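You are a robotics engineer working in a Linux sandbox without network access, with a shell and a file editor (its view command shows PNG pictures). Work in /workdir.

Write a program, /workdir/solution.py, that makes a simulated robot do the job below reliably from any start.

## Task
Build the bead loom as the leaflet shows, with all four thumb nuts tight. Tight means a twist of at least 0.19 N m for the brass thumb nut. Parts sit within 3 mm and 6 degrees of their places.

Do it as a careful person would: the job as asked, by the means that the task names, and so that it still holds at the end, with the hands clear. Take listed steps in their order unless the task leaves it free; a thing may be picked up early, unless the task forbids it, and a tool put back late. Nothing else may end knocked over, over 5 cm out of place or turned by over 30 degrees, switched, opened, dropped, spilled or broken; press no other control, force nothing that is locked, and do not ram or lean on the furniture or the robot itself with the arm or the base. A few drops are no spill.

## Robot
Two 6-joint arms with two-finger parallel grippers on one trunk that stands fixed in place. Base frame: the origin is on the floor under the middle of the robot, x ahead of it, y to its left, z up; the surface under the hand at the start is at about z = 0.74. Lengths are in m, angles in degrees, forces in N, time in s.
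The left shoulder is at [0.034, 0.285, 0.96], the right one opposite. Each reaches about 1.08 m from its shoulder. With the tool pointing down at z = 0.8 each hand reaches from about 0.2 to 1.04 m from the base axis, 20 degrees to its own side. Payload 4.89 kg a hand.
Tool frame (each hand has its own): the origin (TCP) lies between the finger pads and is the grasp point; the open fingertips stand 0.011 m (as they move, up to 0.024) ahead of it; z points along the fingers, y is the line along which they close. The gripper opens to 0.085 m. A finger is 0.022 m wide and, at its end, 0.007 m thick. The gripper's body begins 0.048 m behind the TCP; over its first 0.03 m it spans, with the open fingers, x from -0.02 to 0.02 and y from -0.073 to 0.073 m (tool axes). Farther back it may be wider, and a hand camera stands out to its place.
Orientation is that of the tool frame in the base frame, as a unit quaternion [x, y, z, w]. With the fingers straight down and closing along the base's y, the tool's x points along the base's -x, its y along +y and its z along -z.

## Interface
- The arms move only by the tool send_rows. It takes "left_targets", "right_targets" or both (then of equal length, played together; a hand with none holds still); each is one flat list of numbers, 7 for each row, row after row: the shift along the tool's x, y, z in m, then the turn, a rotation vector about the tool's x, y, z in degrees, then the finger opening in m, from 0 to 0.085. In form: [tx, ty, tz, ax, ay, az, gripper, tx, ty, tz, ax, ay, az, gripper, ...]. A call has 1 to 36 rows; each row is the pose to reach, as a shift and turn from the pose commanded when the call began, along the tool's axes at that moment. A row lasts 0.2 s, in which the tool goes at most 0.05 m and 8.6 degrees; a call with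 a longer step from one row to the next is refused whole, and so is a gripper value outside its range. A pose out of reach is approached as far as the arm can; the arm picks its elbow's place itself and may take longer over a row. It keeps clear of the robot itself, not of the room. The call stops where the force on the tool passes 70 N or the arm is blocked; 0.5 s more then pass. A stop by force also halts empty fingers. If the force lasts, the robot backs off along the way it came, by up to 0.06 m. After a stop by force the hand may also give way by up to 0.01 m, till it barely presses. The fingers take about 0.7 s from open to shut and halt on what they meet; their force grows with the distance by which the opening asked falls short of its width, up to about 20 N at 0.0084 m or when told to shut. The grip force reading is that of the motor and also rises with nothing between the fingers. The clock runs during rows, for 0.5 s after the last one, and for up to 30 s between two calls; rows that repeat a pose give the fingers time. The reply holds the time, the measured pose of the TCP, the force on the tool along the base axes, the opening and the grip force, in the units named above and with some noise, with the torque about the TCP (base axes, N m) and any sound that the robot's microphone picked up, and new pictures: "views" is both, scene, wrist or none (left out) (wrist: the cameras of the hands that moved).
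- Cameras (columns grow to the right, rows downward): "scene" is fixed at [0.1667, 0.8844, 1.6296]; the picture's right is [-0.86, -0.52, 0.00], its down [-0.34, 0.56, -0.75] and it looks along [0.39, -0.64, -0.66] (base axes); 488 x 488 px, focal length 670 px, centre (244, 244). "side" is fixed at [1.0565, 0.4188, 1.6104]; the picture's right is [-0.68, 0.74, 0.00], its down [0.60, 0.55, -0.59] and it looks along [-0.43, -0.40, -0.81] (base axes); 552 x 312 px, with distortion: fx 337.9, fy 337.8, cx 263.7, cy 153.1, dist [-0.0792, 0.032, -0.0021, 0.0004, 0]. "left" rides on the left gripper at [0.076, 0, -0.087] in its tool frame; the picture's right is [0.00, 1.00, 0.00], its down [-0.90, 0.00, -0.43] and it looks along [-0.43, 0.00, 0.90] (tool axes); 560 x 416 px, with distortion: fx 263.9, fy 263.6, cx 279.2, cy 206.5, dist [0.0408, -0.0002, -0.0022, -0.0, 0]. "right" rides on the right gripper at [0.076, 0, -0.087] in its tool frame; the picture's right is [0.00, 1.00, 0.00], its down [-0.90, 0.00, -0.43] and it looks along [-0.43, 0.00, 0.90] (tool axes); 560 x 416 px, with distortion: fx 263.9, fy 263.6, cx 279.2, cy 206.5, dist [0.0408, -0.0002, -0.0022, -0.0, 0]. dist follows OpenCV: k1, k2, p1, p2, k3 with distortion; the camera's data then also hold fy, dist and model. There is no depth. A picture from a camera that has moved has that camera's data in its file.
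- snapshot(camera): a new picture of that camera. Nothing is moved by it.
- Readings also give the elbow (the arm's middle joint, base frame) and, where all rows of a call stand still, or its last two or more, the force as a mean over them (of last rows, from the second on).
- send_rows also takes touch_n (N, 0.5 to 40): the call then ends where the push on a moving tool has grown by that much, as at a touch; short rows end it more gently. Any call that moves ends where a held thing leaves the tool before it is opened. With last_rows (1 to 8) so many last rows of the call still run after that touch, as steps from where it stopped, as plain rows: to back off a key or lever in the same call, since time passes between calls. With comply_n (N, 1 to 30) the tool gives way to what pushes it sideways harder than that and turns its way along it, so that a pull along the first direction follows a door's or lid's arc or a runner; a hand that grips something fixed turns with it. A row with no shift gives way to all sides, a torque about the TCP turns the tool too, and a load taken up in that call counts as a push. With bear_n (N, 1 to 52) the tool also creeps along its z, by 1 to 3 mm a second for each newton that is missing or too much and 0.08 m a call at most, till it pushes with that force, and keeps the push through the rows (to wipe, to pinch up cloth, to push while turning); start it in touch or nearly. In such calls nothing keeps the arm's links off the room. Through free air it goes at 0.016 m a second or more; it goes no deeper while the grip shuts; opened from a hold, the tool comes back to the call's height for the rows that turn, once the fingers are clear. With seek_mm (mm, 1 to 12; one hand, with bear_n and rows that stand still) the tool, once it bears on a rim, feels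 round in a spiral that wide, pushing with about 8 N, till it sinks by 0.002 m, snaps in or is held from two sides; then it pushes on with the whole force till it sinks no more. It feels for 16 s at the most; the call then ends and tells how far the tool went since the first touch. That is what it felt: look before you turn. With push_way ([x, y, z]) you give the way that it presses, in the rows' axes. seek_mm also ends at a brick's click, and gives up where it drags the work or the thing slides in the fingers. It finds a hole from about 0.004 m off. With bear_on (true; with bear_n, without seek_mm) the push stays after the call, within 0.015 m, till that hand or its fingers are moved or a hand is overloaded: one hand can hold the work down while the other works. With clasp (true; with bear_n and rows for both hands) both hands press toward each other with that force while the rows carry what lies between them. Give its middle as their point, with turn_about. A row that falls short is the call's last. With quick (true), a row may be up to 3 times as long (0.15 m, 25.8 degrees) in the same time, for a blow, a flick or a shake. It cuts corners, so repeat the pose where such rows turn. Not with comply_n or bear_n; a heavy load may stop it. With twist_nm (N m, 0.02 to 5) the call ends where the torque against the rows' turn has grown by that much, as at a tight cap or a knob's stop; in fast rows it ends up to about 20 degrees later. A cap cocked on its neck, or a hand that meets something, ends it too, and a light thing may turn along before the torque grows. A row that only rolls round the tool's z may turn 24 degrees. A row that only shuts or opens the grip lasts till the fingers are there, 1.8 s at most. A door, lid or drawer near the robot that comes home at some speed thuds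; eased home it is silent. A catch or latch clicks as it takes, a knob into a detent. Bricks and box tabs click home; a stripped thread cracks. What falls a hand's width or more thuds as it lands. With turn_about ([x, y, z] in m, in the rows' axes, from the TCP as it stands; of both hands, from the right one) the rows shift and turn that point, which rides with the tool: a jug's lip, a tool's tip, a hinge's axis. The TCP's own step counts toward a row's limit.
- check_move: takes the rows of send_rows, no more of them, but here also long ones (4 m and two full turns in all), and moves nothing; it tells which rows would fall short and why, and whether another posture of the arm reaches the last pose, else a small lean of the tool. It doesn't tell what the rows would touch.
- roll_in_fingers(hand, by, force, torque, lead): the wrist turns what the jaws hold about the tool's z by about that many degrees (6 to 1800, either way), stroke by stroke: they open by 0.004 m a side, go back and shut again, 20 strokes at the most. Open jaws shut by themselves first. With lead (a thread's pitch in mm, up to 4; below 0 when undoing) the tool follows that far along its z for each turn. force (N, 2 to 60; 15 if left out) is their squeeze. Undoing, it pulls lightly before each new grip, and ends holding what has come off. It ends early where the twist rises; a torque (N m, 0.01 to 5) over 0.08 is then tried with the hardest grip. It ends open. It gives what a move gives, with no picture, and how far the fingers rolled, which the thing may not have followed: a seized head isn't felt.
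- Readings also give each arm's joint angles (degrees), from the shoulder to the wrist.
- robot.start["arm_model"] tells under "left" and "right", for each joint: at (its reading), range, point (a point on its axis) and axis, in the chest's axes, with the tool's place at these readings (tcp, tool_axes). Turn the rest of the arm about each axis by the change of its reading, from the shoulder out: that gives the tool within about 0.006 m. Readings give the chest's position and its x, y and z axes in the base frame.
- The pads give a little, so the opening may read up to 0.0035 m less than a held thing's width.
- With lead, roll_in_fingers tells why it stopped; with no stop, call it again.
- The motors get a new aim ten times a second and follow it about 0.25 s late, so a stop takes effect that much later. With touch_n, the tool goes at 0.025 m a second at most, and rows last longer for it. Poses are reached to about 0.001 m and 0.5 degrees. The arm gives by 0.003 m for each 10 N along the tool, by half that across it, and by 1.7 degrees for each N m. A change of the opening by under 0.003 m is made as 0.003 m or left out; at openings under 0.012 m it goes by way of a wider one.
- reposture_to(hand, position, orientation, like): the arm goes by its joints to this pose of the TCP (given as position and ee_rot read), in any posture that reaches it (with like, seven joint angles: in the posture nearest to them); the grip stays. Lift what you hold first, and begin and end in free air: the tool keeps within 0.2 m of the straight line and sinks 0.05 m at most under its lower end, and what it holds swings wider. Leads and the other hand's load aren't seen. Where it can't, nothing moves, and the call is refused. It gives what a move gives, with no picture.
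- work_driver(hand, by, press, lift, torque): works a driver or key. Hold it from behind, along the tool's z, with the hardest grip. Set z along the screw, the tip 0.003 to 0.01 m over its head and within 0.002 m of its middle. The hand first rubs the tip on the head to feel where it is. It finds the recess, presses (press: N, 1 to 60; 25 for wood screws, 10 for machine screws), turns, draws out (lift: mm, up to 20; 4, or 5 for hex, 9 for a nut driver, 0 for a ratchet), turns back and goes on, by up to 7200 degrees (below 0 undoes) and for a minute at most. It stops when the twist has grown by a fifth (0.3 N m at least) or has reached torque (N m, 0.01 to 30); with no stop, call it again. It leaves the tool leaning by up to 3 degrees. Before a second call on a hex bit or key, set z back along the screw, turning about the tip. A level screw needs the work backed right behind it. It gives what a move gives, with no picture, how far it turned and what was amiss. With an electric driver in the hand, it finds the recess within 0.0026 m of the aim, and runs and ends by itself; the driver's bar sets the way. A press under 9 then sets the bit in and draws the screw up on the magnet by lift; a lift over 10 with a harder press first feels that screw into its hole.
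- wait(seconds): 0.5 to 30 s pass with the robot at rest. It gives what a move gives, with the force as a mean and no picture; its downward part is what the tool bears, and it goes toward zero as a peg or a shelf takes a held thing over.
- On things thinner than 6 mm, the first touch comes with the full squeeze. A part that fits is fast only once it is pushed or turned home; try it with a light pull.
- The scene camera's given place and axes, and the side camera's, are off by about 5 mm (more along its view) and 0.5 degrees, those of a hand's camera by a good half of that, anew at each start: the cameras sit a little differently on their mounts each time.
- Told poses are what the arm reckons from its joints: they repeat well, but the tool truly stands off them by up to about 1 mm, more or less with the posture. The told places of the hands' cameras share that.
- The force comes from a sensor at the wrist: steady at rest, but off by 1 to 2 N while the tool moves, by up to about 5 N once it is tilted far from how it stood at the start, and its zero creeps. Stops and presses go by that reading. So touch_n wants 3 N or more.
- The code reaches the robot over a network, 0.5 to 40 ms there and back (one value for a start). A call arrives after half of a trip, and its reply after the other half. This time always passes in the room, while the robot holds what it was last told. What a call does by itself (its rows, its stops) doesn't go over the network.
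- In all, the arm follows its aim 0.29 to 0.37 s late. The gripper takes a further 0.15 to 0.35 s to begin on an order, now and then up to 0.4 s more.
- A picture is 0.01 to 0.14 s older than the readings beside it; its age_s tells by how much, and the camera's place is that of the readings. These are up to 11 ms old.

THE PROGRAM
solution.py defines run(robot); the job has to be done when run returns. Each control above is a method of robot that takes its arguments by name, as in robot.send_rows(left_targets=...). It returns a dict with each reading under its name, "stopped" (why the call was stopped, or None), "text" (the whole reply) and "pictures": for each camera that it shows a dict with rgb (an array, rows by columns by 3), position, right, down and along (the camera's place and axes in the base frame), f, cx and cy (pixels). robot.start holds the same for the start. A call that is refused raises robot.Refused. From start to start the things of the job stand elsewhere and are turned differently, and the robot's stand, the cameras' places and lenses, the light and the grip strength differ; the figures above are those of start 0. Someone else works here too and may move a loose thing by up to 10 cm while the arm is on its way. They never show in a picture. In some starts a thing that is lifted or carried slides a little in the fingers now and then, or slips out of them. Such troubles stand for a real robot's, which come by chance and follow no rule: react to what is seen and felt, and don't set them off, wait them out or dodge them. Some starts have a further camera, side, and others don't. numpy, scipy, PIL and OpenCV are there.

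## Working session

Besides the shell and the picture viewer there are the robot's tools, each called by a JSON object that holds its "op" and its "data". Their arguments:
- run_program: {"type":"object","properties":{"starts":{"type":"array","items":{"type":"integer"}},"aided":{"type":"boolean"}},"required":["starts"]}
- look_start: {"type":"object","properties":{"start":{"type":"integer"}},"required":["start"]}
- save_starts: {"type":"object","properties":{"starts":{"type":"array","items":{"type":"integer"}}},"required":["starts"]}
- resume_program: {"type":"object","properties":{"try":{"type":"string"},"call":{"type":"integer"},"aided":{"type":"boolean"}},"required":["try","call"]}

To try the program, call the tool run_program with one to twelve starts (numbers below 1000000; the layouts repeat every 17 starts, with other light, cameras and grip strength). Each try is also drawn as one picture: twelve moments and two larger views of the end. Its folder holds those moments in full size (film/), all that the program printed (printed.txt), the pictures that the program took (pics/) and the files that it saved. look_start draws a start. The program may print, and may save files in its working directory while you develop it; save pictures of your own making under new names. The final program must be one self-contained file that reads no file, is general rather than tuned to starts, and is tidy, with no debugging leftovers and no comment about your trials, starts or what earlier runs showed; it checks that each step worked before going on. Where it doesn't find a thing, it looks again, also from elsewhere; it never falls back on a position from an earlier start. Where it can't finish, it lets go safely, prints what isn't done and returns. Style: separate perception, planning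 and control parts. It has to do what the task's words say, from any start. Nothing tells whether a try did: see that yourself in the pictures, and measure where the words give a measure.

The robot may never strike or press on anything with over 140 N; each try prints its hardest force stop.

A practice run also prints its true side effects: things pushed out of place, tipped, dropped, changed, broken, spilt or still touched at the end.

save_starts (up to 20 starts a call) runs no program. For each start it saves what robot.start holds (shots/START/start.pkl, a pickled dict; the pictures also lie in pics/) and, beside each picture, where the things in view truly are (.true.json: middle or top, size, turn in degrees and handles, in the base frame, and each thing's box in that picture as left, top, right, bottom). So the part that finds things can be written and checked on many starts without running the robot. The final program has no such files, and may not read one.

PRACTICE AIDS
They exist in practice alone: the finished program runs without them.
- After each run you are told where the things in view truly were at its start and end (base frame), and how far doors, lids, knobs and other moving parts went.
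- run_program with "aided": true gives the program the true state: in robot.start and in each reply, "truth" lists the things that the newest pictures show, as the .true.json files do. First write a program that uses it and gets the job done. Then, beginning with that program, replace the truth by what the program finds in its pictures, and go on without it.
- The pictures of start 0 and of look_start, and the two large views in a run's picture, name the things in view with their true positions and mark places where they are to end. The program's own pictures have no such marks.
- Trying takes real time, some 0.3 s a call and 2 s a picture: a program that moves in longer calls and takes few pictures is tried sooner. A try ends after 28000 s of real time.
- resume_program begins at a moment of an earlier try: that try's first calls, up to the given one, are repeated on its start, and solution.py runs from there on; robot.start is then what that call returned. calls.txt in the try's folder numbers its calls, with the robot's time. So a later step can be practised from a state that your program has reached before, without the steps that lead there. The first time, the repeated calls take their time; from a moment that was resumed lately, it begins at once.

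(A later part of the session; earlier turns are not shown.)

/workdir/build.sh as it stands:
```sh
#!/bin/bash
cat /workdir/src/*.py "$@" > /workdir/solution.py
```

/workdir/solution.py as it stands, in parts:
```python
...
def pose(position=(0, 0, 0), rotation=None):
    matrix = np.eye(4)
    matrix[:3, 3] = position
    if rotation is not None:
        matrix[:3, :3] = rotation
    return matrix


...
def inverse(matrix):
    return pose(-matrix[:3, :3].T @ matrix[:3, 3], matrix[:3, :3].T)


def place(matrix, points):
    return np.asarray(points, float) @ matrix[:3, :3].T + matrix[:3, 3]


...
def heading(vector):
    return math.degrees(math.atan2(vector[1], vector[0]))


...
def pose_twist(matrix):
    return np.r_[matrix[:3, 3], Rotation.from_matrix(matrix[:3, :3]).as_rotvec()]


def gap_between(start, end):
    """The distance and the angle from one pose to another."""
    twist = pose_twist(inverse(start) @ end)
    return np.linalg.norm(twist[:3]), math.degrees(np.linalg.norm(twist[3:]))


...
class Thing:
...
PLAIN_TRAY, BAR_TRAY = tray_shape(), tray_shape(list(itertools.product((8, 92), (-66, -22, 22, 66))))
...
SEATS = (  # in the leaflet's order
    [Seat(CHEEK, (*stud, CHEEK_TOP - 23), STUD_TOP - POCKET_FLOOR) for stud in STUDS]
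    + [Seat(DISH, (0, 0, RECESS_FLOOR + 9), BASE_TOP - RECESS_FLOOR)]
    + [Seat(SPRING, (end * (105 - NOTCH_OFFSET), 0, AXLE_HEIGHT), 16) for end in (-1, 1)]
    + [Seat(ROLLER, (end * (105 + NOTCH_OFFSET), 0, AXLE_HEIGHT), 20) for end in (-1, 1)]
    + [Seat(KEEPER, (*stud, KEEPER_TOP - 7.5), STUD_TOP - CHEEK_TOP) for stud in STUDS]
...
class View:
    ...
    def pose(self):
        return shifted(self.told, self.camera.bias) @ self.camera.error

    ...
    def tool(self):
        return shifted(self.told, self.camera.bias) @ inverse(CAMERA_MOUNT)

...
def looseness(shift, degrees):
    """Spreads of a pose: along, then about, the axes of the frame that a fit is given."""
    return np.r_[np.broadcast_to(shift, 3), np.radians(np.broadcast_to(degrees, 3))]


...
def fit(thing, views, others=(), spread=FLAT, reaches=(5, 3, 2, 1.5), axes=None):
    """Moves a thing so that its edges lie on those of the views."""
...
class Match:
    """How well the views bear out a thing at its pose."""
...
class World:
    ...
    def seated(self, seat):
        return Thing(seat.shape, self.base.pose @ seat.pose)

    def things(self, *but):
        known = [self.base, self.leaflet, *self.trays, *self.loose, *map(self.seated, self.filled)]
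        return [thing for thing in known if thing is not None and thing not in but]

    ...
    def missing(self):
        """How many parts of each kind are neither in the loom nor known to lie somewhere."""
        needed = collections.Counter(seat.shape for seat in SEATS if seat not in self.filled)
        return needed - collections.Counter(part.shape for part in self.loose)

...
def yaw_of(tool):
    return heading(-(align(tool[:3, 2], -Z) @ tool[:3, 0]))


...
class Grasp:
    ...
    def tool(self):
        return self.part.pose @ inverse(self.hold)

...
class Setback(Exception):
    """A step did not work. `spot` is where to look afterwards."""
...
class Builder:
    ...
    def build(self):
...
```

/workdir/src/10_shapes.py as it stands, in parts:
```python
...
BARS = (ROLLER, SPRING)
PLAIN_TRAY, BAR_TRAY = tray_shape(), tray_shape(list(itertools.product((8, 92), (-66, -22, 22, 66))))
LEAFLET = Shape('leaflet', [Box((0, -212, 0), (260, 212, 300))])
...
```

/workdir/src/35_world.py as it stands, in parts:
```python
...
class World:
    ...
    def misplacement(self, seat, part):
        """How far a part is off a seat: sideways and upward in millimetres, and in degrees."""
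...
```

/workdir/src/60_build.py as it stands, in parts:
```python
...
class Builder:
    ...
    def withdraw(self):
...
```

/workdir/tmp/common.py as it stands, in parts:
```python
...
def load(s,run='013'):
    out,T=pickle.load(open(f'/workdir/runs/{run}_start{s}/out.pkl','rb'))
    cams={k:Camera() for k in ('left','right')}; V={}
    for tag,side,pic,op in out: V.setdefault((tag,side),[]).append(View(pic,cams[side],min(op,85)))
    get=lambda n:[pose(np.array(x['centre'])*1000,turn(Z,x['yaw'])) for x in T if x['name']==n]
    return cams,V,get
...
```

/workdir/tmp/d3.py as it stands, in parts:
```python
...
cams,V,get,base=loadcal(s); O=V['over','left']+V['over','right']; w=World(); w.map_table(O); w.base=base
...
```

```bash
cd /workdir; cat src/60_build.py; cat dev/log.py
```

```text
# ============================================================================ control: the job

ATTEMPTS_PER_SEAT = 16
TOUCH = 5.0
NEAR, FAR = (205, 120), (330, 210)  # how far from a spot the camera stands, and how far round it parts are sought
PECKS = [np.zeros(3)] + [radius * turn(Z, angle) @ X for radius, first in ((1.5, 0), (2.8, 30))
                         for angle in range(first, 360, 60)]
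SNUG, TIGHT_ENOUGH, TIGHT = 0.12, 0.215, 0.26  # twists in N m
THREAD_PITCH, NUT_OPENING, NUT_REACH = 1.0, 36.0, fingertip(24) - 4


class Setback(Exception):
    """A step did not work. `spot` is where to look afterwards."""

    def __init__(self, reason, spot=None):
        super().__init__(reason)
        self.spot = spot


class Builder:
    def __init__(self, robot):
        self.robot, self.world = robot, World()
        self.arms = {side: Arm(robot, side) for side in SIDES}
        self.calibrated, self.surveyed = set(), False
        self.close_views, self.leads = [], []

    # ------------------------------------------------------------------------ getting about

    def use(self, side):
        """Parks the other arm and returns this one."""
        for other in self.arms.values():
            if other.side != side and gap_between(other.tool, parking(other.side))[0] > 20:
                self.travel(other, parking(other.side))
        return self.arms[side]

    def travel(self, arm, goal, look=False):
        """Moves over everything to a goal, feeling its way on the last stretch down."""
        way = route(self.world, arm.side, arm.aim, goal, arm.load)
        low = way[-1][2, 3] > goal[2, 3] + 1
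        if arm.move(*way, rest=1, look=look and not low) and low:
            arm.move(goal, step=5, rest=1, look=look, touch_n=TOUCH)
        self.check_grip(arm)
        distance, angle = gap_between(arm.tool, goal)
        if arm.stopped or distance > 5 or angle > 4:
            raise Setback(f'the {arm.side} hand did not arrive', arm.tool[:3, 3])

    def check_grip(self, arm):
        if arm.load is not None and abs(arm.opening - arm.grasp.width) > 4:
            raise Setback(f'the {arm.load.shape.name} slipped', arm.tool[:3, 3])

    # ------------------------------------------------------------------------ looking

    def look_from(self, arm, tools, opening=FULLY_OPEN):
        if arm.load is None and arm.asked_opening != opening:
            arm.move(carrying(arm.aim, self.world.table))
            arm.grip(opening)
        views = []
        for tool in tools:
            self.travel(arm, tool, look=True)
            views.append(arm.view)
        return views

    def look_at(self, arm, spot, distance):
        yaws = (-100, 0, 100) if yaw_of(arm.tool) < 0 else (100, 0, -100)
        tools = viewpoints(self.world, arm.side, spot, distance, yaws)
        if not tools:
            raise Setback(f'the {arm.side} hand finds no place to look from')
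        return self.look_from(arm, tools)

    def overview(self, places):
        views = []
        for side, sign in SIDES.items():
            tools = [pulled_in(self.world, side, pose((x, sign * y, 1100), facing(0))) for x, y in places]
            views += self.look_from(self.use(side), tools)
        return views

    def survey(self):
        """Finds the base, the leaflet, the trays and the parts that lie in and round the trays."""
        world, views = self.world, []
        for places in (((520, 240), (720, 240)), ((620, 40), (620, 440))):
            views += self.overview(places)
            world.map_table(views)
            if any(self.measure_base(base) for score, base in flat_candidates(BASE, BASE_TOP, views, world.table, 3)
                   if score > 0.35):
                break
        else:
            raise Setback('the base is not to be seen')
        world.map_table(views)
        for tray in sorted(world.trays, key=lambda tray: tray.position[1]):
            views = self.look_at(self.use(nearer_side(tray.position)), tray.position + 15 * Z, FAR[0])
            world.measure_tray(tray, views)
            world.update_parts(views, tray.position, FAR[1])
        self.surveyed = True

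    def measure_base(self, base):
        """Checks and measures the base. Each camera is calibrated on it once, and the arms are made to agree."""
        world = self.world
        if world.base is not None and base.pose[:3, 0] @ world.base.pose[:3, 0] < 0:
            base.pose = base.pose @ pose(rotation=turn(Z, 180))
        world.base = base
        for side in [side for side in SIDES if side not in self.calibrated] or [nearer_side(base.position)]:
            arm = self.use(side)
            tools = viewpoints(world, side, base.position + BASE_TOP * Z, 225, (-70, 70, 0))
            views = self.look_from(arm, tools[:-1]) + self.look_from(arm, tools[-1:], 35)
            if side in self.calibrated:
                return fit(base, views, world.things(base), FLAT, (9, 6, 3, 2, 1.5)).share > 0.55
            seen = Thing(BASE, base.pose)
            if calibrate(arm.camera, views, seen).share < 0.65:
                arm.camera.error = np.eye(4)
                return False
            balance_colours(arm.camera, views, seen)
            if not self.calibrated:
                world.table = seen.position[2]
                base.pose = pose(seen.position, turn(Z, heading(seen.pose[:3, 0])))
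            elif gap_between(base.pose, seen.pose)[0] < 5:
                arm.shift_frame(base.position - seen.position)
            else:
                self.calibrated.clear()
                return False
            self.calibrated.add(side)
        return True

    def track_base(self, views, others):
        if not self.world.track_base(views, others):
            self.surveyed = False
            raise Setback('the base has moved')

    def inspect(self, side, spot, scale):
        """Looks at a spot from three sides and takes in what lies there."""
        spot = np.r_[spot[:2], self.world.table + 15]
        self.close_views = self.look_at(self.use(side), spot, scale[0])
        self.world.update_parts(self.close_views, spot, scale[1])

    def search(self, shape):
        """Looks for a part: where something last went amiss, then round the trays and the base, then everywhere."""
        world = self.world
        spots = self.leads[::-1] + [thing.position for thing in (*world.trays, world.base)]
        spots += [np.array([x, y, world.table]) for y in (0, -290, 290, -580, 580) for x in (500, 800)]
        self.leads = []
        for spot in spots:
            if any(part.shape is shape for part in world.loose):
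                return
            self.inspect(nearer_side(spot), spot, FAR)
        if not any(part.shape is shape for part in world.loose):
            raise Setback(f'no {shape.name} is to be seen')

    def plan(self, seat):
        """The next move toward filling a seat, from a close look at the part; None if the part is in the seat."""
        world = self.world
        if not any(part.shape is seat.shape for part in world.loose):
            self.search(seat.shape)
        if world.part_in(seat):
            return None
        parts = [part for part in world.loose if part.shape is seat.shape]
        move = choose_move(world, parts, seat)
        spot = (move.grasp.part if move else parts[0]).position
        self.inspect(move.side if move else nearer_side(spot), spot, NEAR)
        if world.part_in(seat):
            return None
        if move is None or move.grasp.part.shape is seat.shape:
            parts = [part for part in world.loose if np.linalg.norm((part.position - spot)[:2]) < 65]
        else:
            parts = world.loose
        move = choose_move(world, [part for part in parts if part.shape is seat.shape], seat)
        if move is None:
            raise Setback(f'there is no {seat.shape.name} to take where one was seen', spot)
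        return move

    def check_seat(self, seat):
        """Looks at a seat from three sides. Returns whether its part is home, and the views."""
        part = self.world.seated(seat)
        views = self.look_at(self.use(self.handy_side(part.position)), part.position, NEAR[0])
        self.track_base(views, [part])
        return self.world.is_home(seat, views), views

    def handy_side(self, spot):
        """The side whose hand is at a spot already, or else the nearer one."""
        return next((side for side, arm in self.arms.items() if np.linalg.norm(arm.tool[:3, 3] - spot) < 150),
                    nearer_side(spot))

    # ------------------------------------------------------------------------ taking and leaving parts

    def pick(self, arm, grasp):
        world, part, up = self.world, grasp.part, way_out(grasp.tool)
        arm.grip(grasp.opening)
        self.travel(arm, shifted(grasp.tool, 38 * up), look=True)
        if not world.still_there(part, arm.view, self.close_views):
            raise Setback(f'the {part.shape.name} has moved', part.position)
        arm.move(shifted(grasp.tool, 25 * up), grasp.tool, step=4, rest=1, touch_n=TOUCH)
        if gap_between(arm.tool, grasp.tool)[0] < 2.5:
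            arm.grip(0, look=True)
        if not -3.5 < arm.opening - grasp.width < 1.9:
            world.failed_grasps.append(grasp.tool)
            self.let_go(arm, grasp.opening)
            raise Setback(f'the fingers did not close on the {part.shape.name}', part.position)
        world.loose.remove(part)
        middle = place(inverse(arm.tool), part.position) * (1, 0, 1)
        arm.grasp, arm.load = grasp, Thing(part.shape, pose(middle, grasp.hold[:3, :3]))
        arm.load_as_seen = Thing(part.shape, held_pose(arm.load, arm.view)[0])
        arm.move(lifted(arm.aim, 20), step=5)
        self.check_grip(arm)

    def follow_slide(self, arm):
        """Takes from the latest picture how the held part has slid in the fingers."""
        seen, slid = held_pose(arm.load_as_seen, arm.view)
        if slid:
            arm.load.pose = seen @ inverse(arm.load_as_seen.pose) @ arm.load.pose
            arm.load_as_seen.pose = seen

    @staticmethod
    def let_go(arm, opening):
        arm.grip(opening)
        arm.load = None
        arm.move(shifted(arm.aim, 25 * way_out(arm.aim)), step=6)

    def set_down(self, arm, target):
        self.travel(arm, lifted(target, 20) @ inverse(arm.load.pose), look=True)
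        self.follow_slide(arm)
        arm.move(lifted(target, 12) @ inverse(arm.load.pose), lifted(target, -6) @ inverse(arm.load.pose),
                 step=2, touch_n=3.5)
        self.world.loose.append(Thing(arm.load.shape, target))
        self.let_go(arm, arm.grasp.opening)

    def line_up(self, arm, seat):
        """From a picture over the seat: measures base and load anew, and returns the part's target pose."""
        self.check_grip(arm)
        self.follow_slide(arm)
        self.track_base([arm.view], [Thing(arm.load.shape, arm.tool @ arm.load.pose)])
        target = min(seat_targets(self.world, arm.side, seat, arm.load.pose),
                     key=lambda way: gap_between(arm.tool, way @ inverse(arm.load.pose))[1])
        end = target @ inverse(arm.load.pose)
        if lean_of(end) > 25 or arm.grasp.cost_at(end, self.world.obstacles()) > 20:
            raise Setback(f'the {seat.shape.name} has slid too far in the fingers')
        return target

    def insert(self, arm, seat, target):
        """Lowers the held part into its seat by touch, a nut to the start of the thread. Returns its height there."""

        def at(height, aside=(0, 0, 0), yaw=0.0):
            return pose(target[:3, 3] + aside + height * Z, turn(Z, yaw) @ target[:3, :3]) @ inverse(arm.load.pose)

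        def height_now():
            return place(arm.tool, arm.load.position)[2] - target[2, 3]

        entered = min(seat.entry - 2, 8.5)
        self.travel(arm, at(seat.entry + 14), look=True)
        for aside in PECKS:
            target = self.line_up(arm, seat)
            arm.move(at(seat.entry + 5, aside), step=3, rest=1, touch_n=TOUCH)
            arm.move(at(seat.entry - 4, aside), at(-4, aside), step=2.5, touch_n=TOUCH)
            if entered < height_now() < seat.entry - 3:
                arm.move(at(-4, aside), step=2.5, touch_n=2 * TOUCH)
            for swing in (1.5, 3.0):
                if 1 < height_now() < 7 and seat.shape is not NUT:
                    wiggle = [at(max(height_now() - 5, -1.5), aside, yaw) for yaw in (0, swing, 0, -swing, 0)]
                    arm.move(*wiggle, step=2, turn_step=1, rest=2)
            self.check_grip(arm)
            if height_now() < entered:
                return height_now()
            arm.move(at(seat.entry + 8, aside), step=8, rest=1, look=True)
        raise Setback(f'the {seat.shape.name} does not go into its place')

    # ------------------------------------------------------------------------ nuts

    def screw_down(self, arm, seat, height):
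        """Turns a nut that is on its stud down, stroke by stroke. Returns the highest twist that it bore."""
        axis = self.world.seated(seat).position
        first, last = stroke_yaws(arm.side, axis)

        def grip_pose():
            return pose(axis + (max(height, 0) + NUT_REACH) * Z, facing(first))

        arm.grip(NUT_OPENING)
        if arm.load is None:
            self.travel(arm, grip_pose())
        arm.load, snug, twists = None, False, [0.0]
        for _ in range(18):
            arm.move(grip_pose(), step=3, rest=2)
            zero = arm.twist
            arm.grip(0)
            if not 21.5 < arm.opening < 26.5:
                break
            if snug:
                twists.append(self.tighten(arm, zero))
                snug = twists[-1] > SNUG / 2
            else:
                snug = not arm.roll(first - last, 20 if height > 1 else 10, THREAD_PITCH, twist_nm=SNUG)
            height -= THREAD_PITCH * (first - yaw_of(arm.tool)) / 360
            if max(twists) > TIGHT or sum(twist > SNUG for twist in twists) > 3:
                break
            arm.grip(NUT_OPENING)
            arm.roll(yaw_of(arm.aim) - first, 20)
        self.let_go(arm, NUT_OPENING)
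        return max(twists)

    @staticmethod
    def tighten(arm, zero):
        """Turns on in small steps till the nut bears the wanted twist. Returns the highest mean of two readings."""
        readings, peak = [0.0], 0.0
        while len(readings) < (30 if peak > SNUG / 2 else 8) and peak <= TIGHT and arm.roll(4, 4, rest=1):
            readings.append(arm.twist - zero)
            peak = max(peak, np.mean(readings[-2:]))
        return peak

    # ------------------------------------------------------------------------ the whole job

    def advance(self, seat):
        """Makes one move toward filling a seat, and checks its outcome."""
        world, move = self.world, self.plan(seat)
        if move is None:
            part = world.part_in(seat)
            world.loose.remove(part)
            arm, height = self.use(nearer_side(part.position)), world.misplacement(seat, part)[1]
        else:
            arm = self.use(move.side)
            self.pick(arm, move.grasp)
            if move.seat is None:
                self.set_down(arm, move.target)
                return
            height = self.insert(arm, seat, move.target)
        spot = world.seated(seat).position
        self.leads.append(spot)
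        if seat.shape is NUT and self.screw_down(arm, seat, height) < TIGHT_ENOUGH:
            raise Setback('the nut is not tight', spot)
        if arm.load is not None:
            self.let_go(arm, arm.grasp.opening)
        home, views = self.check_seat(seat)
        if not home:
            raise Setback(f'the {seat.shape.name} is not home', spot)
        world.filled.append(seat)
        self.leads.pop()
        for other in world.doubtful_seats(views):
            if not self.check_seat(other)[0]:
                world.filled.remove(other)
                raise Setback(f'a {other.shape.name} has left its place', world.seated(other).position)

    def recover(self, spot):
        """Frees the hands, and looks at what may have changed."""
        for arm in self.arms.values():
            if arm.opening < 3:
                arm.load = None
            elif arm.load is not None:
                arm.grasp.width = arm.opening
        if not self.surveyed:
            self.survey()
        for arm in self.arms.values():
            if arm.load is not None:
                self.put_aside(self.use(arm.side))
        if spot is not None:
            self.leads.append(spot)
            self.inspect(nearer_side(spot), spot, FAR)

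    def put_aside(self, arm):
        """Rests the held part on the mat."""
        world, part = self.world, Thing(arm.load.shape, arm.tool @ arm.load.pose)
        for _, target in sorted(mat_targets(arm.load, free_spots(world, part, [arm.side])), key=lambda way: way[0]):
            end = target @ inverse(arm.load.pose)
            if workable(world, arm.side, end, arm.load) and arm.grasp.cost_at(end, world.obstacles()) < 20:
                self.set_down(arm, target)
                return
        self.lower_and_let_go(arm)

    def lower_and_let_go(self, arm):
        arm.move(lifted(arm.aim, self.world.table - arm.aim[2, 3]), step=4, touch_n=TOUCH)
        self.leads.append(arm.tool[:3, 3])
        self.let_go(arm, arm.grasp.opening)

    def open_seats(self):
        return [seat for seat in SEATS if seat not in self.world.filled]

    def build(self):
        attempts, spot = collections.Counter(), None
        while self.open_seats() and max(attempts.values(), default=0) < ATTEMPTS_PER_SEAT:
            seat = self.open_seats()[0]
            try:
                self.recover(spot)
                spot = None
                self.advance(seat)
            except (Setback, self.robot.Refused) as trouble:
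                print(f'Trying again: {trouble}.')
                spot = getattr(trouble, 'spot', None)
                self.surveyed &= attempts[seat] % 5 < 4
            attempts[seat] += seat not in self.world.filled

    def withdraw(self):
        for arm in self.arms.values():
            try:
                if arm.load is not None:
                    self.lower_and_let_go(arm)
                self.travel(arm, parking(arm.side))
            except (Setback, self.robot.Refused) as trouble:
                print(f'The {arm.side} hand is not parked: {trouble}.')


def run(robot):
    builder = Builder(robot)
    builder.build()
    builder.withdraw()
    undone = collections.Counter(seat.shape.name for seat in builder.open_seats())
    print('Not done: ' + ', '.join(f'{count} x {name}' for name, count in undone.items()) + '.' if undone
          else 'The loom is built and its four nuts are tight.')


# ---- development wrapper (never part of the final program)
import pickle, time, traceback
np.set_printoptions(precision=1, suppress=True, linewidth=200)
_F = open('log.txt', 'w'); _S = dict(b=None, T=None, t=0, n=0); _REC = []
_TN = {'cheek': 'loom cheek', 'keeper': 'axle keeper', 'dish': 'bead dish', 'spring bar': 'spring bar', 'roller': 'warp roller', 'nut': 'brass thumb nut'}
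def L(*a): print(f"[{_S['t']:5.0f} #{_S['n']}]", *a, file=_F, flush=True)
def _truth(name, near):
    T = [x for x in (_S['T'] or []) if x['name'] == _TN.get(name, name)]
    if not T: return None
    return min(T, key=lambda x: np.linalg.norm(np.array(x['centre']) * 1000 - near))
def _err(thing):
    x = _truth(thing.shape.name, thing.position)
    return 'no truth' if x is None else f"truth-est {np.array(x['centre']) * 1000 - thing.position} yaw {x['yaw']} tilt {x['tilt']}"
def _keep(tag, views, **k):
    _REC.append((tag, _S['n'], [(v.side, v.picture, v.opening, v.camera.error.copy(), v.camera.bias.copy(), v.camera.cast.copy()) for v in views], _S['T'], k))
def _wrap(cls, name):
    def deco(f):
        old = getattr(cls, name); setattr(cls, name, lambda self, *a, **k: f(old, self, *a, **k))
    return deco
@_wrap(Arm, 'send')
def _(old, self, poses, opening=None, look=False, **o):
    old(self, poses, opening, look, **o); r = self.reply; _S['t'] = r['time_s']; _S['n'] += 1
    if self.view is not None: self.view.side, self.view.picture = self.side, r['pictures'][self.side]
    if r.get('truth') and self.view is not None: _S['T'] = r['truth']
    if self.stopped or _S.get('v'):
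        w = _S['b'].world; p = place(self.tool, self.load.position) if self.load else self.tool[:3, 3]
        L('   .', place(inverse(w.base.pose), p) if w.base else p, f'yaw {yaw_of(self.tool):.1f} F', self.force, f'Tz {self.twist} w {self.opening:.1f}', (self.stopped or '').split(':', 1)[-1][:50])
def _state(w):
    return dict(table=w.table, base=w.base and w.base.pose.copy(), leaf=w.leaflet and w.leaflet.pose, trays=[(t.shape is BAR_TRAY, t.pose.copy()) for t in w.trays], mat=w.mat,
                loose=[(p.shape.name, p.pose.copy()) for p in w.loose], filled=[SEATS.index(s) for s in w.filled])
@_wrap(Builder, 'survey')
def _(old, self):
    old(self); w = self.world
    L('survey', w.base.position, f'{heading(w.base.pose[:3, 0]):.1f}', 'bias', self.arms['right'].camera.bias, 'trays', len(w.trays), 'missing', [k.name for k in w.missing().elements()])
@_wrap(World, 'update_parts')
def _(old, self, views, spot, radius):
    before = _state(self); t = time.time(); old(self, views, spot, radius); _keep('inspect', views, spot=spot, radius=radius, before=before, after=_state(self))
    L(' inspect', spot[:2], radius, 'missing', [k.name for k in self.missing().elements()], f'{time.time() - t:.0f}s')
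@_wrap(Builder, 'plan')
def _(old, self, seat):
    m = old(self, seat); g = m.grasp
    L(f'PLAN {SEATS.index(seat)} {g.part.shape.name} {m.side} {"seat" if m.seat else "mat"} cost {m.cost:.1f} lean {g.lean} w {g.width:.0f} open {g.opening:.0f} yaw {yaw_of(g.tool):.0f} tilt {g.part.tilt:.0f} at', g.part.position, _err(g.part)); return m
@_wrap(World, 'still_there')
def _(old, self, part, view, earlier):
    p0 = part.pose.copy(); r = old(self, part, view, earlier); _keep('hover', [view], part=(part.shape.name, p0), ok=r, state=_state(self))
    L(' hover', r, part.position - p0[:3, 3], f'{Match(part, [view], self.things(part)).share:.2f}'); return r
_held = held_pose
def held_pose(load, view):
    H, slid = _held(load, view); d = pose_twist(H @ inverse(load.pose)); _keep('held', [view], load=(load.shape.name, load.pose.copy()))
    L(' held', 'SLID' if slid else '', H[:3, 3] - load.position, f'pitch {math.degrees(d[4]):.1f}', '%.2f->%.2f' % tuple(Match(Thing(load.shape, view.tool @ p), [view]).share for p in (load.pose, H)), _err(Thing(load.shape, view.tool @ load.pose))); return H, slid
@_wrap(World, 'track')
def _(old, self, fixture, views, others=()):
    p0 = fixture.pose.copy(); r = old(self, fixture, views, others); d = gap_between(p0, fixture.pose)
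    if not r or d[0] > 1 or d[1] > .5 or len(views) == 1: L(' track', fixture.shape.name, r, fixture.position - p0[:3, 3], f'{d[1]:.2f}', f'{Match(fixture, views, self.things(fixture) + list(others)).share:.2f}')
    if not r: _keep('track', views, state=_state(self))
    return r
@_wrap(Builder, 'insert')
def _(old, self, arm, seat, target):
    _S['v'] = 1
    try: h = old(self, arm, seat, target)
    finally: _S['v'] = 0
    L(f' inserted {h:.1f}'); return h
@_wrap(Builder, 'screw_down')
def _(old, self, arm, seat, height):
    _S['v'] = 1
    try: t = old(self, arm, seat, height)
    finally: _S['v'] = 0
    L(f' twist {t:.3f}'); return t
@_wrap(World, 'seating_error')
def _(old, self, seat, views):
    e = old(self, seat, views); _keep('seated', views, seat=SEATS.index(seat), state=_state(self))
    L(' SEATED', SEATS.index(seat), e and np.array(e), _err(self.seated(seat))); return e
_init = Setback.__init__
def _sb(self, reason, spot=None): _init(self, reason, spot); L('SETBACK', reason, spot)
Setback.__init__ = _sb
_print = print
def run(robot):
    b = _S['b'] = Builder(robot); t = time.time()
    try: b.build()
    except Exception: L(traceback.format_exc()); raise
    finally:
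        L('END', len(b.world.filled), f'real {time.time() - t:.0f}s cpu {time.process_time():.0f}s')
        for k, r in enumerate(_REC):
            _REC[k] = (*r[:2], [(s, {**p, 'rgb': cv2.imencode('.png', np.asarray(p['rgb']))[1]}, *x) for s, p, *x in r[2]], *r[3:])
        pickle.dump(_REC, open('rec.pkl', 'wb'))
```

```bash
cd /workdir; sed -i 's/itertools.product((8, 92), (-66, -22, 22, 66))/itertools.product((8.3, 92.3), (-60.7, -16.6, 27.5, 71.5))/' src/10_shapes.py; grep -n "BAR_TRAY =" src/10_shapes.py; cat tmp/common.py; cat tmp/d2.py; cat tmp/p1.py
```

```text
201:PLAIN_TRAY, BAR_TRAY = tray_shape(), tray_shape(list(itertools.product((8.3, 92.3), (-60.7, -16.6, 27.5, 71.5))))
import pickle, sys, glob, json, time
sys.path.insert(0,'/workdir/tmp'); from mont import mont
for f in sorted(glob.glob('/workdir/src/*.py')): exec(compile(open(f).read(),f,'exec'))
np.set_printoptions(precision=2,suppress=True,linewidth=170)
def draw(view,things,others=(),box=None,z=3,pad=12,hand=True):
    E=[Edges(t,view,([view.hand] if hand else [])+[o for o in others if o is not t]).measure(2) for t in things]
    uv=np.vstack([e.pixels for e in E]+[view.project(np.array([t.position for t in things]))])
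    if box is None: box=np.r_[np.clip(uv.min(0)-pad,0,view.size-20),np.maximum(uv.max(0)+pad,20)].astype(int)
    box=np.array(box)
    im=cv2.resize(view.rgb[box[1]:box[3],box[0]:box[2],::-1],None,fx=z,fy=z,interpolation=cv2.INTER_CUBIC)
    for e in E:
        for p,a in zip((e.pixels-box[:2]+.5)*z-.5,e.agreement()): cv2.circle(im,(int(p[0]*16),int(p[1]*16)),int(8+3*z),(0,255,0) if a>.5 else (255,0,255),-1,cv2.LINE_AA,4)
    return im
def truth(s,name): return [pose(np.array(t['centre'])*1000,turn(Z,t['yaw'])) for t in json.load(open(f'/workdir/shots/{s}/pics/000_side.true.json'))['things'] if t['name']==name]
STARTS=(0,2,3,5,7,9,10,12,13,15)
def load(s,run='013'):
    out,T=pickle.load(open(f'/workdir/runs/{run}_start{s}/out.pkl','rb'))
    cams={k:Camera() for k in ('left','right')}; V={}
    for tag,side,pic,op in out: V.setdefault((tag,side),[]).append(View(pic,cams[side],min(op,85)))
    get=lambda n:[pose(np.array(x['centre'])*1000,turn(Z,x['yaw'])) for x in T if x['name']==n]
    return cams,V,get
def loadcal(s):
    cams,V,get=load(s); r=pickle.load(open('/workdir/tmp/cal.pkl','rb'))[s]
    for k in cams: cams[k].error,cams[k].cast=r[k][:2]
    return cams,V,get,Thing(BASE,r['right'][2])
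def ortho(v,F,hx,hy,z,step=0.5):
    P=np.stack(np.meshgrid(np.arange(-hx,hx+step/2,step),np.arange(hy,-hy-step/2,-step),[z]),-1)[:,:,0]
    return sample(v.rgb[:,:,::-1].astype(np.float32),v.project(place(F,P))).astype(np.uint8)
SH={s.name:s for s in (CHEEK,KEEPER,NUT,DISH,ROLLER,SPRING)}
def rec(name):
    R=pickle.load(open(f'/workdir/runs/{name}/rec.pkl','rb')); out=[]
    for tag,n,vs,T,k in R:
        V=[]
        for side,p,op,err,bias,cast in vs:
            c=Camera(); c.error,c.bias,c.cast=err,bias,cast
            v=View({**p,'rgb':cv2.imdecode(p['rgb'],-1)},c,op); v.side=side; V.append(v)
        out.append((tag,n,V,T,k))
    return out
def world_of(st):
    w=World(); w.table=st['table']; w.base=Thing(BASE,st['base'].copy()); w.leaflet=None if st['leaf'] is None else Thing(LEAFLET,st['leaf'])
    w.trays=[Thing(BAR_TRAY if b else PLAIN_TRAY,p.copy()) for b,p in st['trays']]; w.mat=st['mat']
    w.loose=[Thing(SH[n],p.copy()) for n,p in st['loose']]; w.filled=[SEATS[i] for i in st['filled']]
    return w
exec(open('/workdir/tmp/common.py').read())
NAMES={CHEEK:'loom cheek',KEEPER:'axle keeper',DISH:'bead dish',SPRING:'spring bar',ROLLER:'warp roller',NUT:'brass thumb nut'}
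WS={}
for s in STARTS:
    cams,V,get,base=loadcal(s); O=V['over','left']+V['over','right']; w=World(); w.map_table(O); w.base=base; t=time.time()
    r=pickle.load(open('/workdir/tmp/cal.pkl','rb'))[s]
    for k in cams: cams[k].bias=np.array([0,0,740-r[k][2][2,3]])
    base.pose[2,3]=740
    print(s,list(w.table_ends.values()),end=" ")
    for tray in w.trays:
        W=V['inspect','left' if tray.position[1]>0 else 'right']; w.measure_tray(tray,W); w.update_parts(W,tray.position,210)
        print(f'T{Match(tray,W).share:.2f}{"B" if tray.shape is BAR_TRAY else ""}',end=' ')
    for p in w.loose:
        e=min(np.linalg.norm(x[:3,3]-p.position) for x in get(NAMES[p.shape]))
        if p.shape in BARS or (e>2 and p.shape is not NUT) or p.tilt>1: print(f'{p.shape.name[:2]}({Match(p,V["inspect","left" if p.position[1]>0 else "right"],w.things(p)).share*100:.0f} e{e:.0f}'+(f' t{p.tilt:.0f})' if p.tilt>.5 else ')'),end=' ')
    print('miss',[k.name for k in w.missing().elements()],round(time.time()-t))
    WS[s]=dict(ends=w.table_ends,base=base.pose,leaf=w.leaflet.pose,trays=[(t.shape is BAR_TRAY,t.pose) for t in w.trays],mat=w.mat,loose=[(p.shape.name,p.pose) for p in w.loose])
pickle.dump(WS,open('tmp/worlds.pkl','wb'))
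exec(open('/workdir/tmp/common.py').read())
SH={s.name:s for s in (CHEEK,KEEPER,DISH,SPRING,ROLLER,NUT)}
WS=pickle.load(open('tmp/worlds.pkl','rb'))
for s in (map(int,sys.argv[1:]) if sys.argv[1:] else STARTS):
    d=WS[s]; w=World(); w.base=Thing(BASE,d['base']); w.leaflet=Thing(LEAFLET,d['leaf']); w.mat=d['mat']; w.table_ends=d['ends']
    w.trays=[Thing(BAR_TRAY if b else PLAIN_TRAY,p) for b,p in d['trays']]; w.loose=[Thing(SH[n],p) for n,p in d['loose']]
    print(s,end=' '); t0=time.time()
    for seat in SEATS:
        for k in range(4):
            P=[p for p in w.loose if p.shape is seat.shape]
            if not P: print('none',end=' '); break
            t=time.time(); m=min((next_move(w,p,seat) for p in P),key=lambda m:m.cost); t=time.time()-t
            if m.grasp is None: print(seat.shape.name[:2],'FAIL',end=' '); break
            g=m.grasp; print(f"{g.part.shape.name[:2]}{m.side[0].upper()}{'' if m.seat else '>mat'}:{m.cost:.0f}"+(f"l{g.lean}" if g.lean else '')+('f' if g.part.shape in (CHEEK,KEEPER) and g.width<20 else '')+(f"({t:.0f}s)" if t>3 else ''),end=' ')
            if m.seat: w.loose.remove(g.part); w.filled.append(seat); break
            g.part.pose=m.target; g.part.pose=spun_level(g.part)
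    print(round(time.time()-t0))
```

```bash
cd /workdir; time python3 tmp/d2.py; time python3 tmp/p1.py
```

```text
0 [np.float64(755.0), np.float64(675.0)] T0.85 T0.80B di(86 e2) sp(68 e1) sp(59 e2) ro(79 e1) ro(75 e1) miss [] 22
2 [np.float64(775.0), np.float64(725.0)] T0.87 T0.80B sp(67 e2) sp(63 e2 t14) ro(76 e1) ro(75 e2) miss [] 23
3 [np.float64(800.0), np.float64(775.0)] T0.80B T0.82 sp(69 e0) sp(56 e5) ro(86 e1) ro(82 e1) miss [] 21
5 [np.float64(770.0), np.float64(625.0)] T0.87 T0.82B sp(63 e0) sp(61 e0) ro(78 e1) ro(72 e1) nu(80 e123 t41) nu(78 e1 t41) miss [] 21
7 [np.float64(775.0), np.float64(725.0)] T0.87 T0.78B sp(58 e1) sp(58 e3) ro(75 e0) ro(72 e3) miss [] 24
9 [np.float64(825.0), np.float64(725.0)] T0.83B T0.87 sp(72 e1) sp(53 e1) ro(81 e1) ro(77 e2) nu(80 e149 t35) miss [] 18
10 [np.float64(790.0), np.float64(625.0)] T0.85 T0.79B sp(54 e3) sp(59 e3) ro(72 e1) ro(68 e1) nu(80 e130 t35) nu(75 e119 t34) miss [] 20
12 [np.float64(775.0), np.float64(580.0)] T0.86 T0.82B sp(67 e0) sp(51 e7 t10) ro(77 e1) nu(78 e1 t10) miss ['roller'] 24
13 [np.float64(800.0), np.float64(725.0)] T0.87 T0.78B sp(62 e1) sp(45 e20 t4) ro(79 e0) ro(73 e1) nu(79 e193 t34) nu(72 e1 t34) miss [] 21
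15 [np.float64(805.0), np.float64(725.0)] T0.80 T0.81B sp(70 e1) sp(67 e1) ro(82 e1) ro(78 e1) nu(77 e135 t29) miss [] 20
0 chL:0 chL:0 chL:0 chL:10l15 diR:2 spR:1 spR:3 roR:1 roR:1 keL:1 keL:1 keL:1 keL:11l15 nuR:1 nuR:1 nuR:1 nuR:1 7
2 chL:0 chL:0 chL:0 chR:1 diR:2 spR:0 spR:2 roR:1 roR:6 keL:1 keL:1 keL:1 keL:11l15 nuR:1 nuR:1 nuR:1 nuR:1 9
3 chL:0 chL:0 chR:1 chL>mat:10 chR:0 diR:1 spR:0 spR:3 roR:1 roR:1 keL:1 keL:1 keR:2 keL>mat:10 keR:1 nuR:1(17s) nuR:1(16s) nuR:1(16s) nuR:2(11s) 64
5 chL:0 chL:0 chL:0 chL:0 diR:2 spR:0 spR:0 roR:1 roR:1 keL:1 keL:1 keL:1 keL:1 nuR:1 nuR:2 nuR>mat:18l-30 nuR:1 nuR>mat:18l30 nuR:1 10
7 chL:0 chL:0 chR:1 chR:1 diR:1 spR:1 spR:2 roR:1 roR:3 keL:1 keL:1 keL:11l15 keL>mat:10 keR:2 nuR:1(10s) nuR:1(9s) nuR:1(9s) nuR:2(9s) 42
9 chL:0 chL:0 chL:0 chL:0 diR:1 spR:0 spR:2 roR:1 roR:1 keL:1 keL:1 keL:1 keL:1 nuR:1(6s) nuR:1(6s) nuR:3(5s) nuR>mat:16l-15 nuR:1 23
10 chL:0 chL:0 chL:0 chL:0 diR:1 spR:0 spR:2 roR:1 roR:1 keL:1 keL:1 keL:1 keL:1 nuR:1(9s) nuR:1(9s) nuR>mat:17l15(5s) nuR:1 nuR>mat:17l-15 nuR:1 30
12 chL:0 chL:0 chL:0 chL:10l15 diR:2 spR:11l15 spR:40(12s) roR:11l15 none keL:1 keL:1 keL:1 keL:1 nuL:2(7s) nuL:2(6s) nuR:1 nuR>mat:13 nuR:1 33
13 chL:0 chL:10l15 chL:10l15 chR:11l15 diR:1 spR:0 spR:0 roR:11l15 roR:1 keL:1 keL:1 keL:11l15 keL>mat:10 keR:2 nuR:1(5s) nuR>mat:10(6s) nuL:2(4s) nuR>mat:16l-15(4s) nuR:1(3s) nuR>mat:18l-15 nuR:1 30
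15 chL:0 chL:0 chL:0 chR:1 diR:1 spR:0 spR:0 roR:1 roR:1 keL:1 keL:1 keL:1 keL:1 nuR:1(8s) nuR:1 nuR:1 nuR>mat:16l-15 nuR:1 15
real	3m44.175s
user	3m44.302s
sys	0m0.992s

real	4m22.826s
user	4m18.651s
sys	0m4.187s
```

```bash
cd /workdir; cat > dev/log.py <<'EOF'


# ---- development wrapper (never part of the final program)
import pickle, time, traceback
np.set_printoptions(precision=1, suppress=True, linewidth=200)
_F = open('log.txt', 'w'); _S = dict(b=None, T=None, t=0, n=0); _REC = []
_TN = {'cheek': 'loom cheek', 'keeper': 'axle keeper', 'dish': 'bead dish', 'spring bar': 'spring bar', 'roller': 'warp roller', 'nut': 'brass thumb nut'}
def L(*a): print(f"[{_S['t']:5.0f} #{_S['n']}]", *a, file=_F, flush=True)
def _truth(name, near):
    T = [x for x in (_S['T'] or []) if x['name'] == _TN.get(name, name)]
    if not T: return None
    return min(T, key=lambda x: np.linalg.norm(np.array(x['centre']) * 1000 - near))
def _err(thing):
    x = _truth(thing.shape.name, thing.position)
    return '' if x is None else f"truth-est {np.array(x['centre']) * 1000 - thing.position} yaw {x['yaw']} tilt {x['tilt']}"
def _keep(tag, views, **k):
    _REC.append((tag, _S['n'], [(v.side, v.picture, v.opening, v.camera.error.copy(), v.camera.bias.copy(), v.camera.cast.copy()) for v in views], _S['T'], k))
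def _wrap(cls, name):
    def deco(f):
        old = getattr(cls, name); setattr(cls, name, lambda self, *a, **k: f(old, self, *a, **k))
    return deco
@_wrap(Arm, 'send')
def _(old, self, poses, opening=None, look=False, **o):
    old(self, poses, opening, look, **o); r = self.reply; _S['t'] = r['time_s']; _S['n'] += 1
    if self.view is not None: self.view.side, self.view.picture = self.side, r['pictures'][self.side]
    if r.get('truth') and self.view is not None: _S['T'] = r['truth']
    if self.stopped or _S.get('v'):
        w = _S['b'].world; p = place(self.tool, self.load.position) if self.load else self.tool[:3, 3]
        L('   .' if _S.get('v') else ' stop', place(inverse(w.base.pose), p) if w.base else p, f'yaw {yaw_of(self.tool):.1f} F', self.force, f'Tz {self.twist} w {self.opening:.1f}', (self.stopped or '').split(':', 1)[-1][:50])
def _state(w):
    return dict(table=w.table, base=w.base and w.base.pose.copy(), leaf=w.leaflet and w.leaflet.pose, trays=[(t.shape is BAR_TRAY, t.pose.copy()) for t in w.trays], mat=w.mat, ends=dict(w.table_ends),
                loose=[(p.shape.name, p.pose.copy()) for p in w.loose], filled=[SEATS.index(s) for s in w.filled])
@_wrap(Builder, 'survey')
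def _(old, self):
    old(self); w = self.world
    L('survey', w.base.position, f'{heading(w.base.pose[:3, 0]):.1f}', 'bias', self.arms['right'].camera.bias, 'trays', len(w.trays), 'ends', *w.table_ends.values(), 'missing', [k.name for k in w.missing().elements()])
@_wrap(World, 'update_parts')
def _(old, self, views, spot, radius):
    before = _state(self); t = time.time(); old(self, views, spot, radius); _keep('inspect', views, spot=spot, radius=radius, before=before, after=_state(self))
    L(' inspect', spot[:2], radius, 'missing', [k.name for k in self.missing().elements()], f'{time.time() - t:.0f}s')
@_wrap(Builder, 'plan')
def _(old, self, seat):
    m = old(self, seat)
    if m is None: L('PLAN', SEATS.index(seat), 'in seat already'); return m
    g = m.grasp
    L(f'PLAN {SEATS.index(seat)} {g.part.shape.name} {m.side} {"seat" if m.seat else "mat"} cost {m.cost:.1f} lean {g.lean} w {g.width:.0f} open {g.opening:.0f} yaw {yaw_of(g.tool):.0f} tilt {g.part.tilt:.0f} at', g.part.position, _err(g.part)); return m
@_wrap(World, 'still_there')
def _(old, self, part, view, earlier):
    p0 = part.pose.copy(); r = old(self, part, view, earlier); _keep('hover', [view], part=(part.shape.name, p0), ok=r, state=_state(self))
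    L(' hover', r, part.position - p0[:3, 3], f'{Match(part, [view], self.things(part)).share:.2f}'); return r
_held = held_pose
def held_pose(load, view):
    H, slid = _held(load, view); d = pose_twist(H @ inverse(load.pose)); _keep('held', [view], load=(load.shape.name, load.pose.copy()))
    L(' held', 'SLID' if slid else '', H[:3, 3] - load.position, f'pitch {math.degrees(d[4]):.1f}', '%.2f->%.2f' % tuple(Match(Thing(load.shape, view.tool @ p), [view]).share for p in (load.pose, H)), f'w {view.opening:.1f}', _err(Thing(load.shape, view.tool @ load.pose))); return H, slid
@_wrap(World, 'track_base')
def _(old, self, views, others=()):
    p0 = self.base.pose.copy(); r = old(self, views, others); d = gap_between(p0, self.base.pose)
    if not r or d[0] > .5 or d[1] > .3: L(' track', r, len(views), self.base.position - p0[:3, 3], f'{d[1]:.2f}', f'{Match(self.base, views, self.things(self.base) + list(others)).share:.2f}')
    if not r: _keep('track', views, state=_state(self))
    return r
@_wrap(Builder, 'insert')
def _(old, self, arm, seat, target):
    _S['v'] = 1; n = _S['n']
    try: h = old(self, arm, seat, target)
    finally: _S['v'] = 0
    L(f' inserted {h:.1f} in {_S["n"] - n} calls'); return h
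@_wrap(Builder, 'screw_down')
def _(old, self, arm, seat, height):
    _S['v'] = 1; n = _S['n']
    try: t = old(self, arm, seat, height)
    finally: _S['v'] = 0
    L(f' twist {t:.3f} in {_S["n"] - n} calls'); return t
@_wrap(World, 'is_home')
def _(old, self, seat, views):
    r = old(self, seat, views); _keep('seated', views, seat=SEATS.index(seat), state=_state(self))
    part = self.seated(seat); share = fit(part, views, self.things(seat), looseness((1, 1, 3), 2), (5, 3, 2, 1.5)).share
    L(' SEATED', SEATS.index(seat), r, f'{share:.2f}', np.array(self.misplacement(seat, part)), _err(self.seated(seat))); return r
@_wrap(World, 'doubtful_seats')
def _(old, self, views):
    r = old(self, views)
    if r: L(' DOUBT', [SEATS.index(s) for s in r])
    return r
_init = Setback.__init__
def _sb(self, reason, spot=None): _init(self, reason, spot); L('SETBACK', reason, spot)
Setback.__init__ = _sb
def run(robot):
    b = _S['b'] = Builder(robot); t = time.time()
    try: _setup(b) if '_setup' in globals() else None; b.build(); b.withdraw()
    except Exception: L(traceback.format_exc()); raise
    finally:
        L('END', len(b.world.filled), f'real {time.time() - t:.0f}s cpu {time.process_time():.0f}s')
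        for k, r in enumerate(_REC):
            _REC[k] = (*r[:2], [(s, {**p, 'rgb': cv2.imencode('.png', np.asarray(p['rgb']))[1]}, *x) for s, p, *x in r[2]], *r[3:])
        pickle.dump(_REC, open('rec.pkl', 'wb'))
EOF
sed -i "s/w.mat=st\['mat'\]/w.mat=st['mat']; w.table_ends=st.get('ends',dict(left=775,right=625))/" tmp/common.py
./build.sh dev/log.py; python3 -c "import ast;ast.parse(open('solution.py').read())"; python3 -m pyflakes solution.py 2>/dev/null | head; cp -r src old/src_015; df -h /workdir | tail -1; du -sh runs; cat tmp/d3.py
```

```text
/dev/vda        252G  2.6G   79G   4% /
1.1G	runs
exec(open('/workdir/tmp/common.py').read())
_s=settled
def settled(g,v,o):
    m,p=_s(g,v,o)
    if g.shape.name[:2] in sys.argv[2:]: print(g.shape.name,g.position,'->',p.position,f'share {m.share:.2f} ov {overlap(p,o):.2f} tilt {p.tilt:.0f} drop {drop_height(p,o):.1f}')
    return m,p
_c=part_candidates
def part_candidates(grid,shape,*a):
    r=_c(grid,shape,*a)
    if shape.name[:2] in sys.argv[2:]: print([(round(s,2),*np.round(t.position).astype(int).tolist()) for s,t in r][:12])
    return r
s=int(sys.argv[1])
cams,V,get,base=loadcal(s); O=V['over','left']+V['over','right']; w=World(); w.map_table(O); w.base=base
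r=pickle.load(open('/workdir/tmp/cal.pkl','rb'))[s]
for k in cams: cams[k].bias=np.array([0,0,740-r[k][2][2,3]])
base.pose[2,3]=740; ims=[]
for n in ('spring bar','warp roller'): print(n,[x[:3,3] for x in get(n)])
for tray in w.trays:
    W=V['inspect','left' if tray.position[1]>0 else 'right']; w.measure_tray(tray,W); w.update_parts(W,tray.position,210)
    if tray.position[1]<0: ims+=[draw(v,[tray]+[p for p in w.loose if p.position[1]<0],w.things(),z=2,pad=40) for v in W]
mont(ims,3,'/workdir/tmp/m.png')
```

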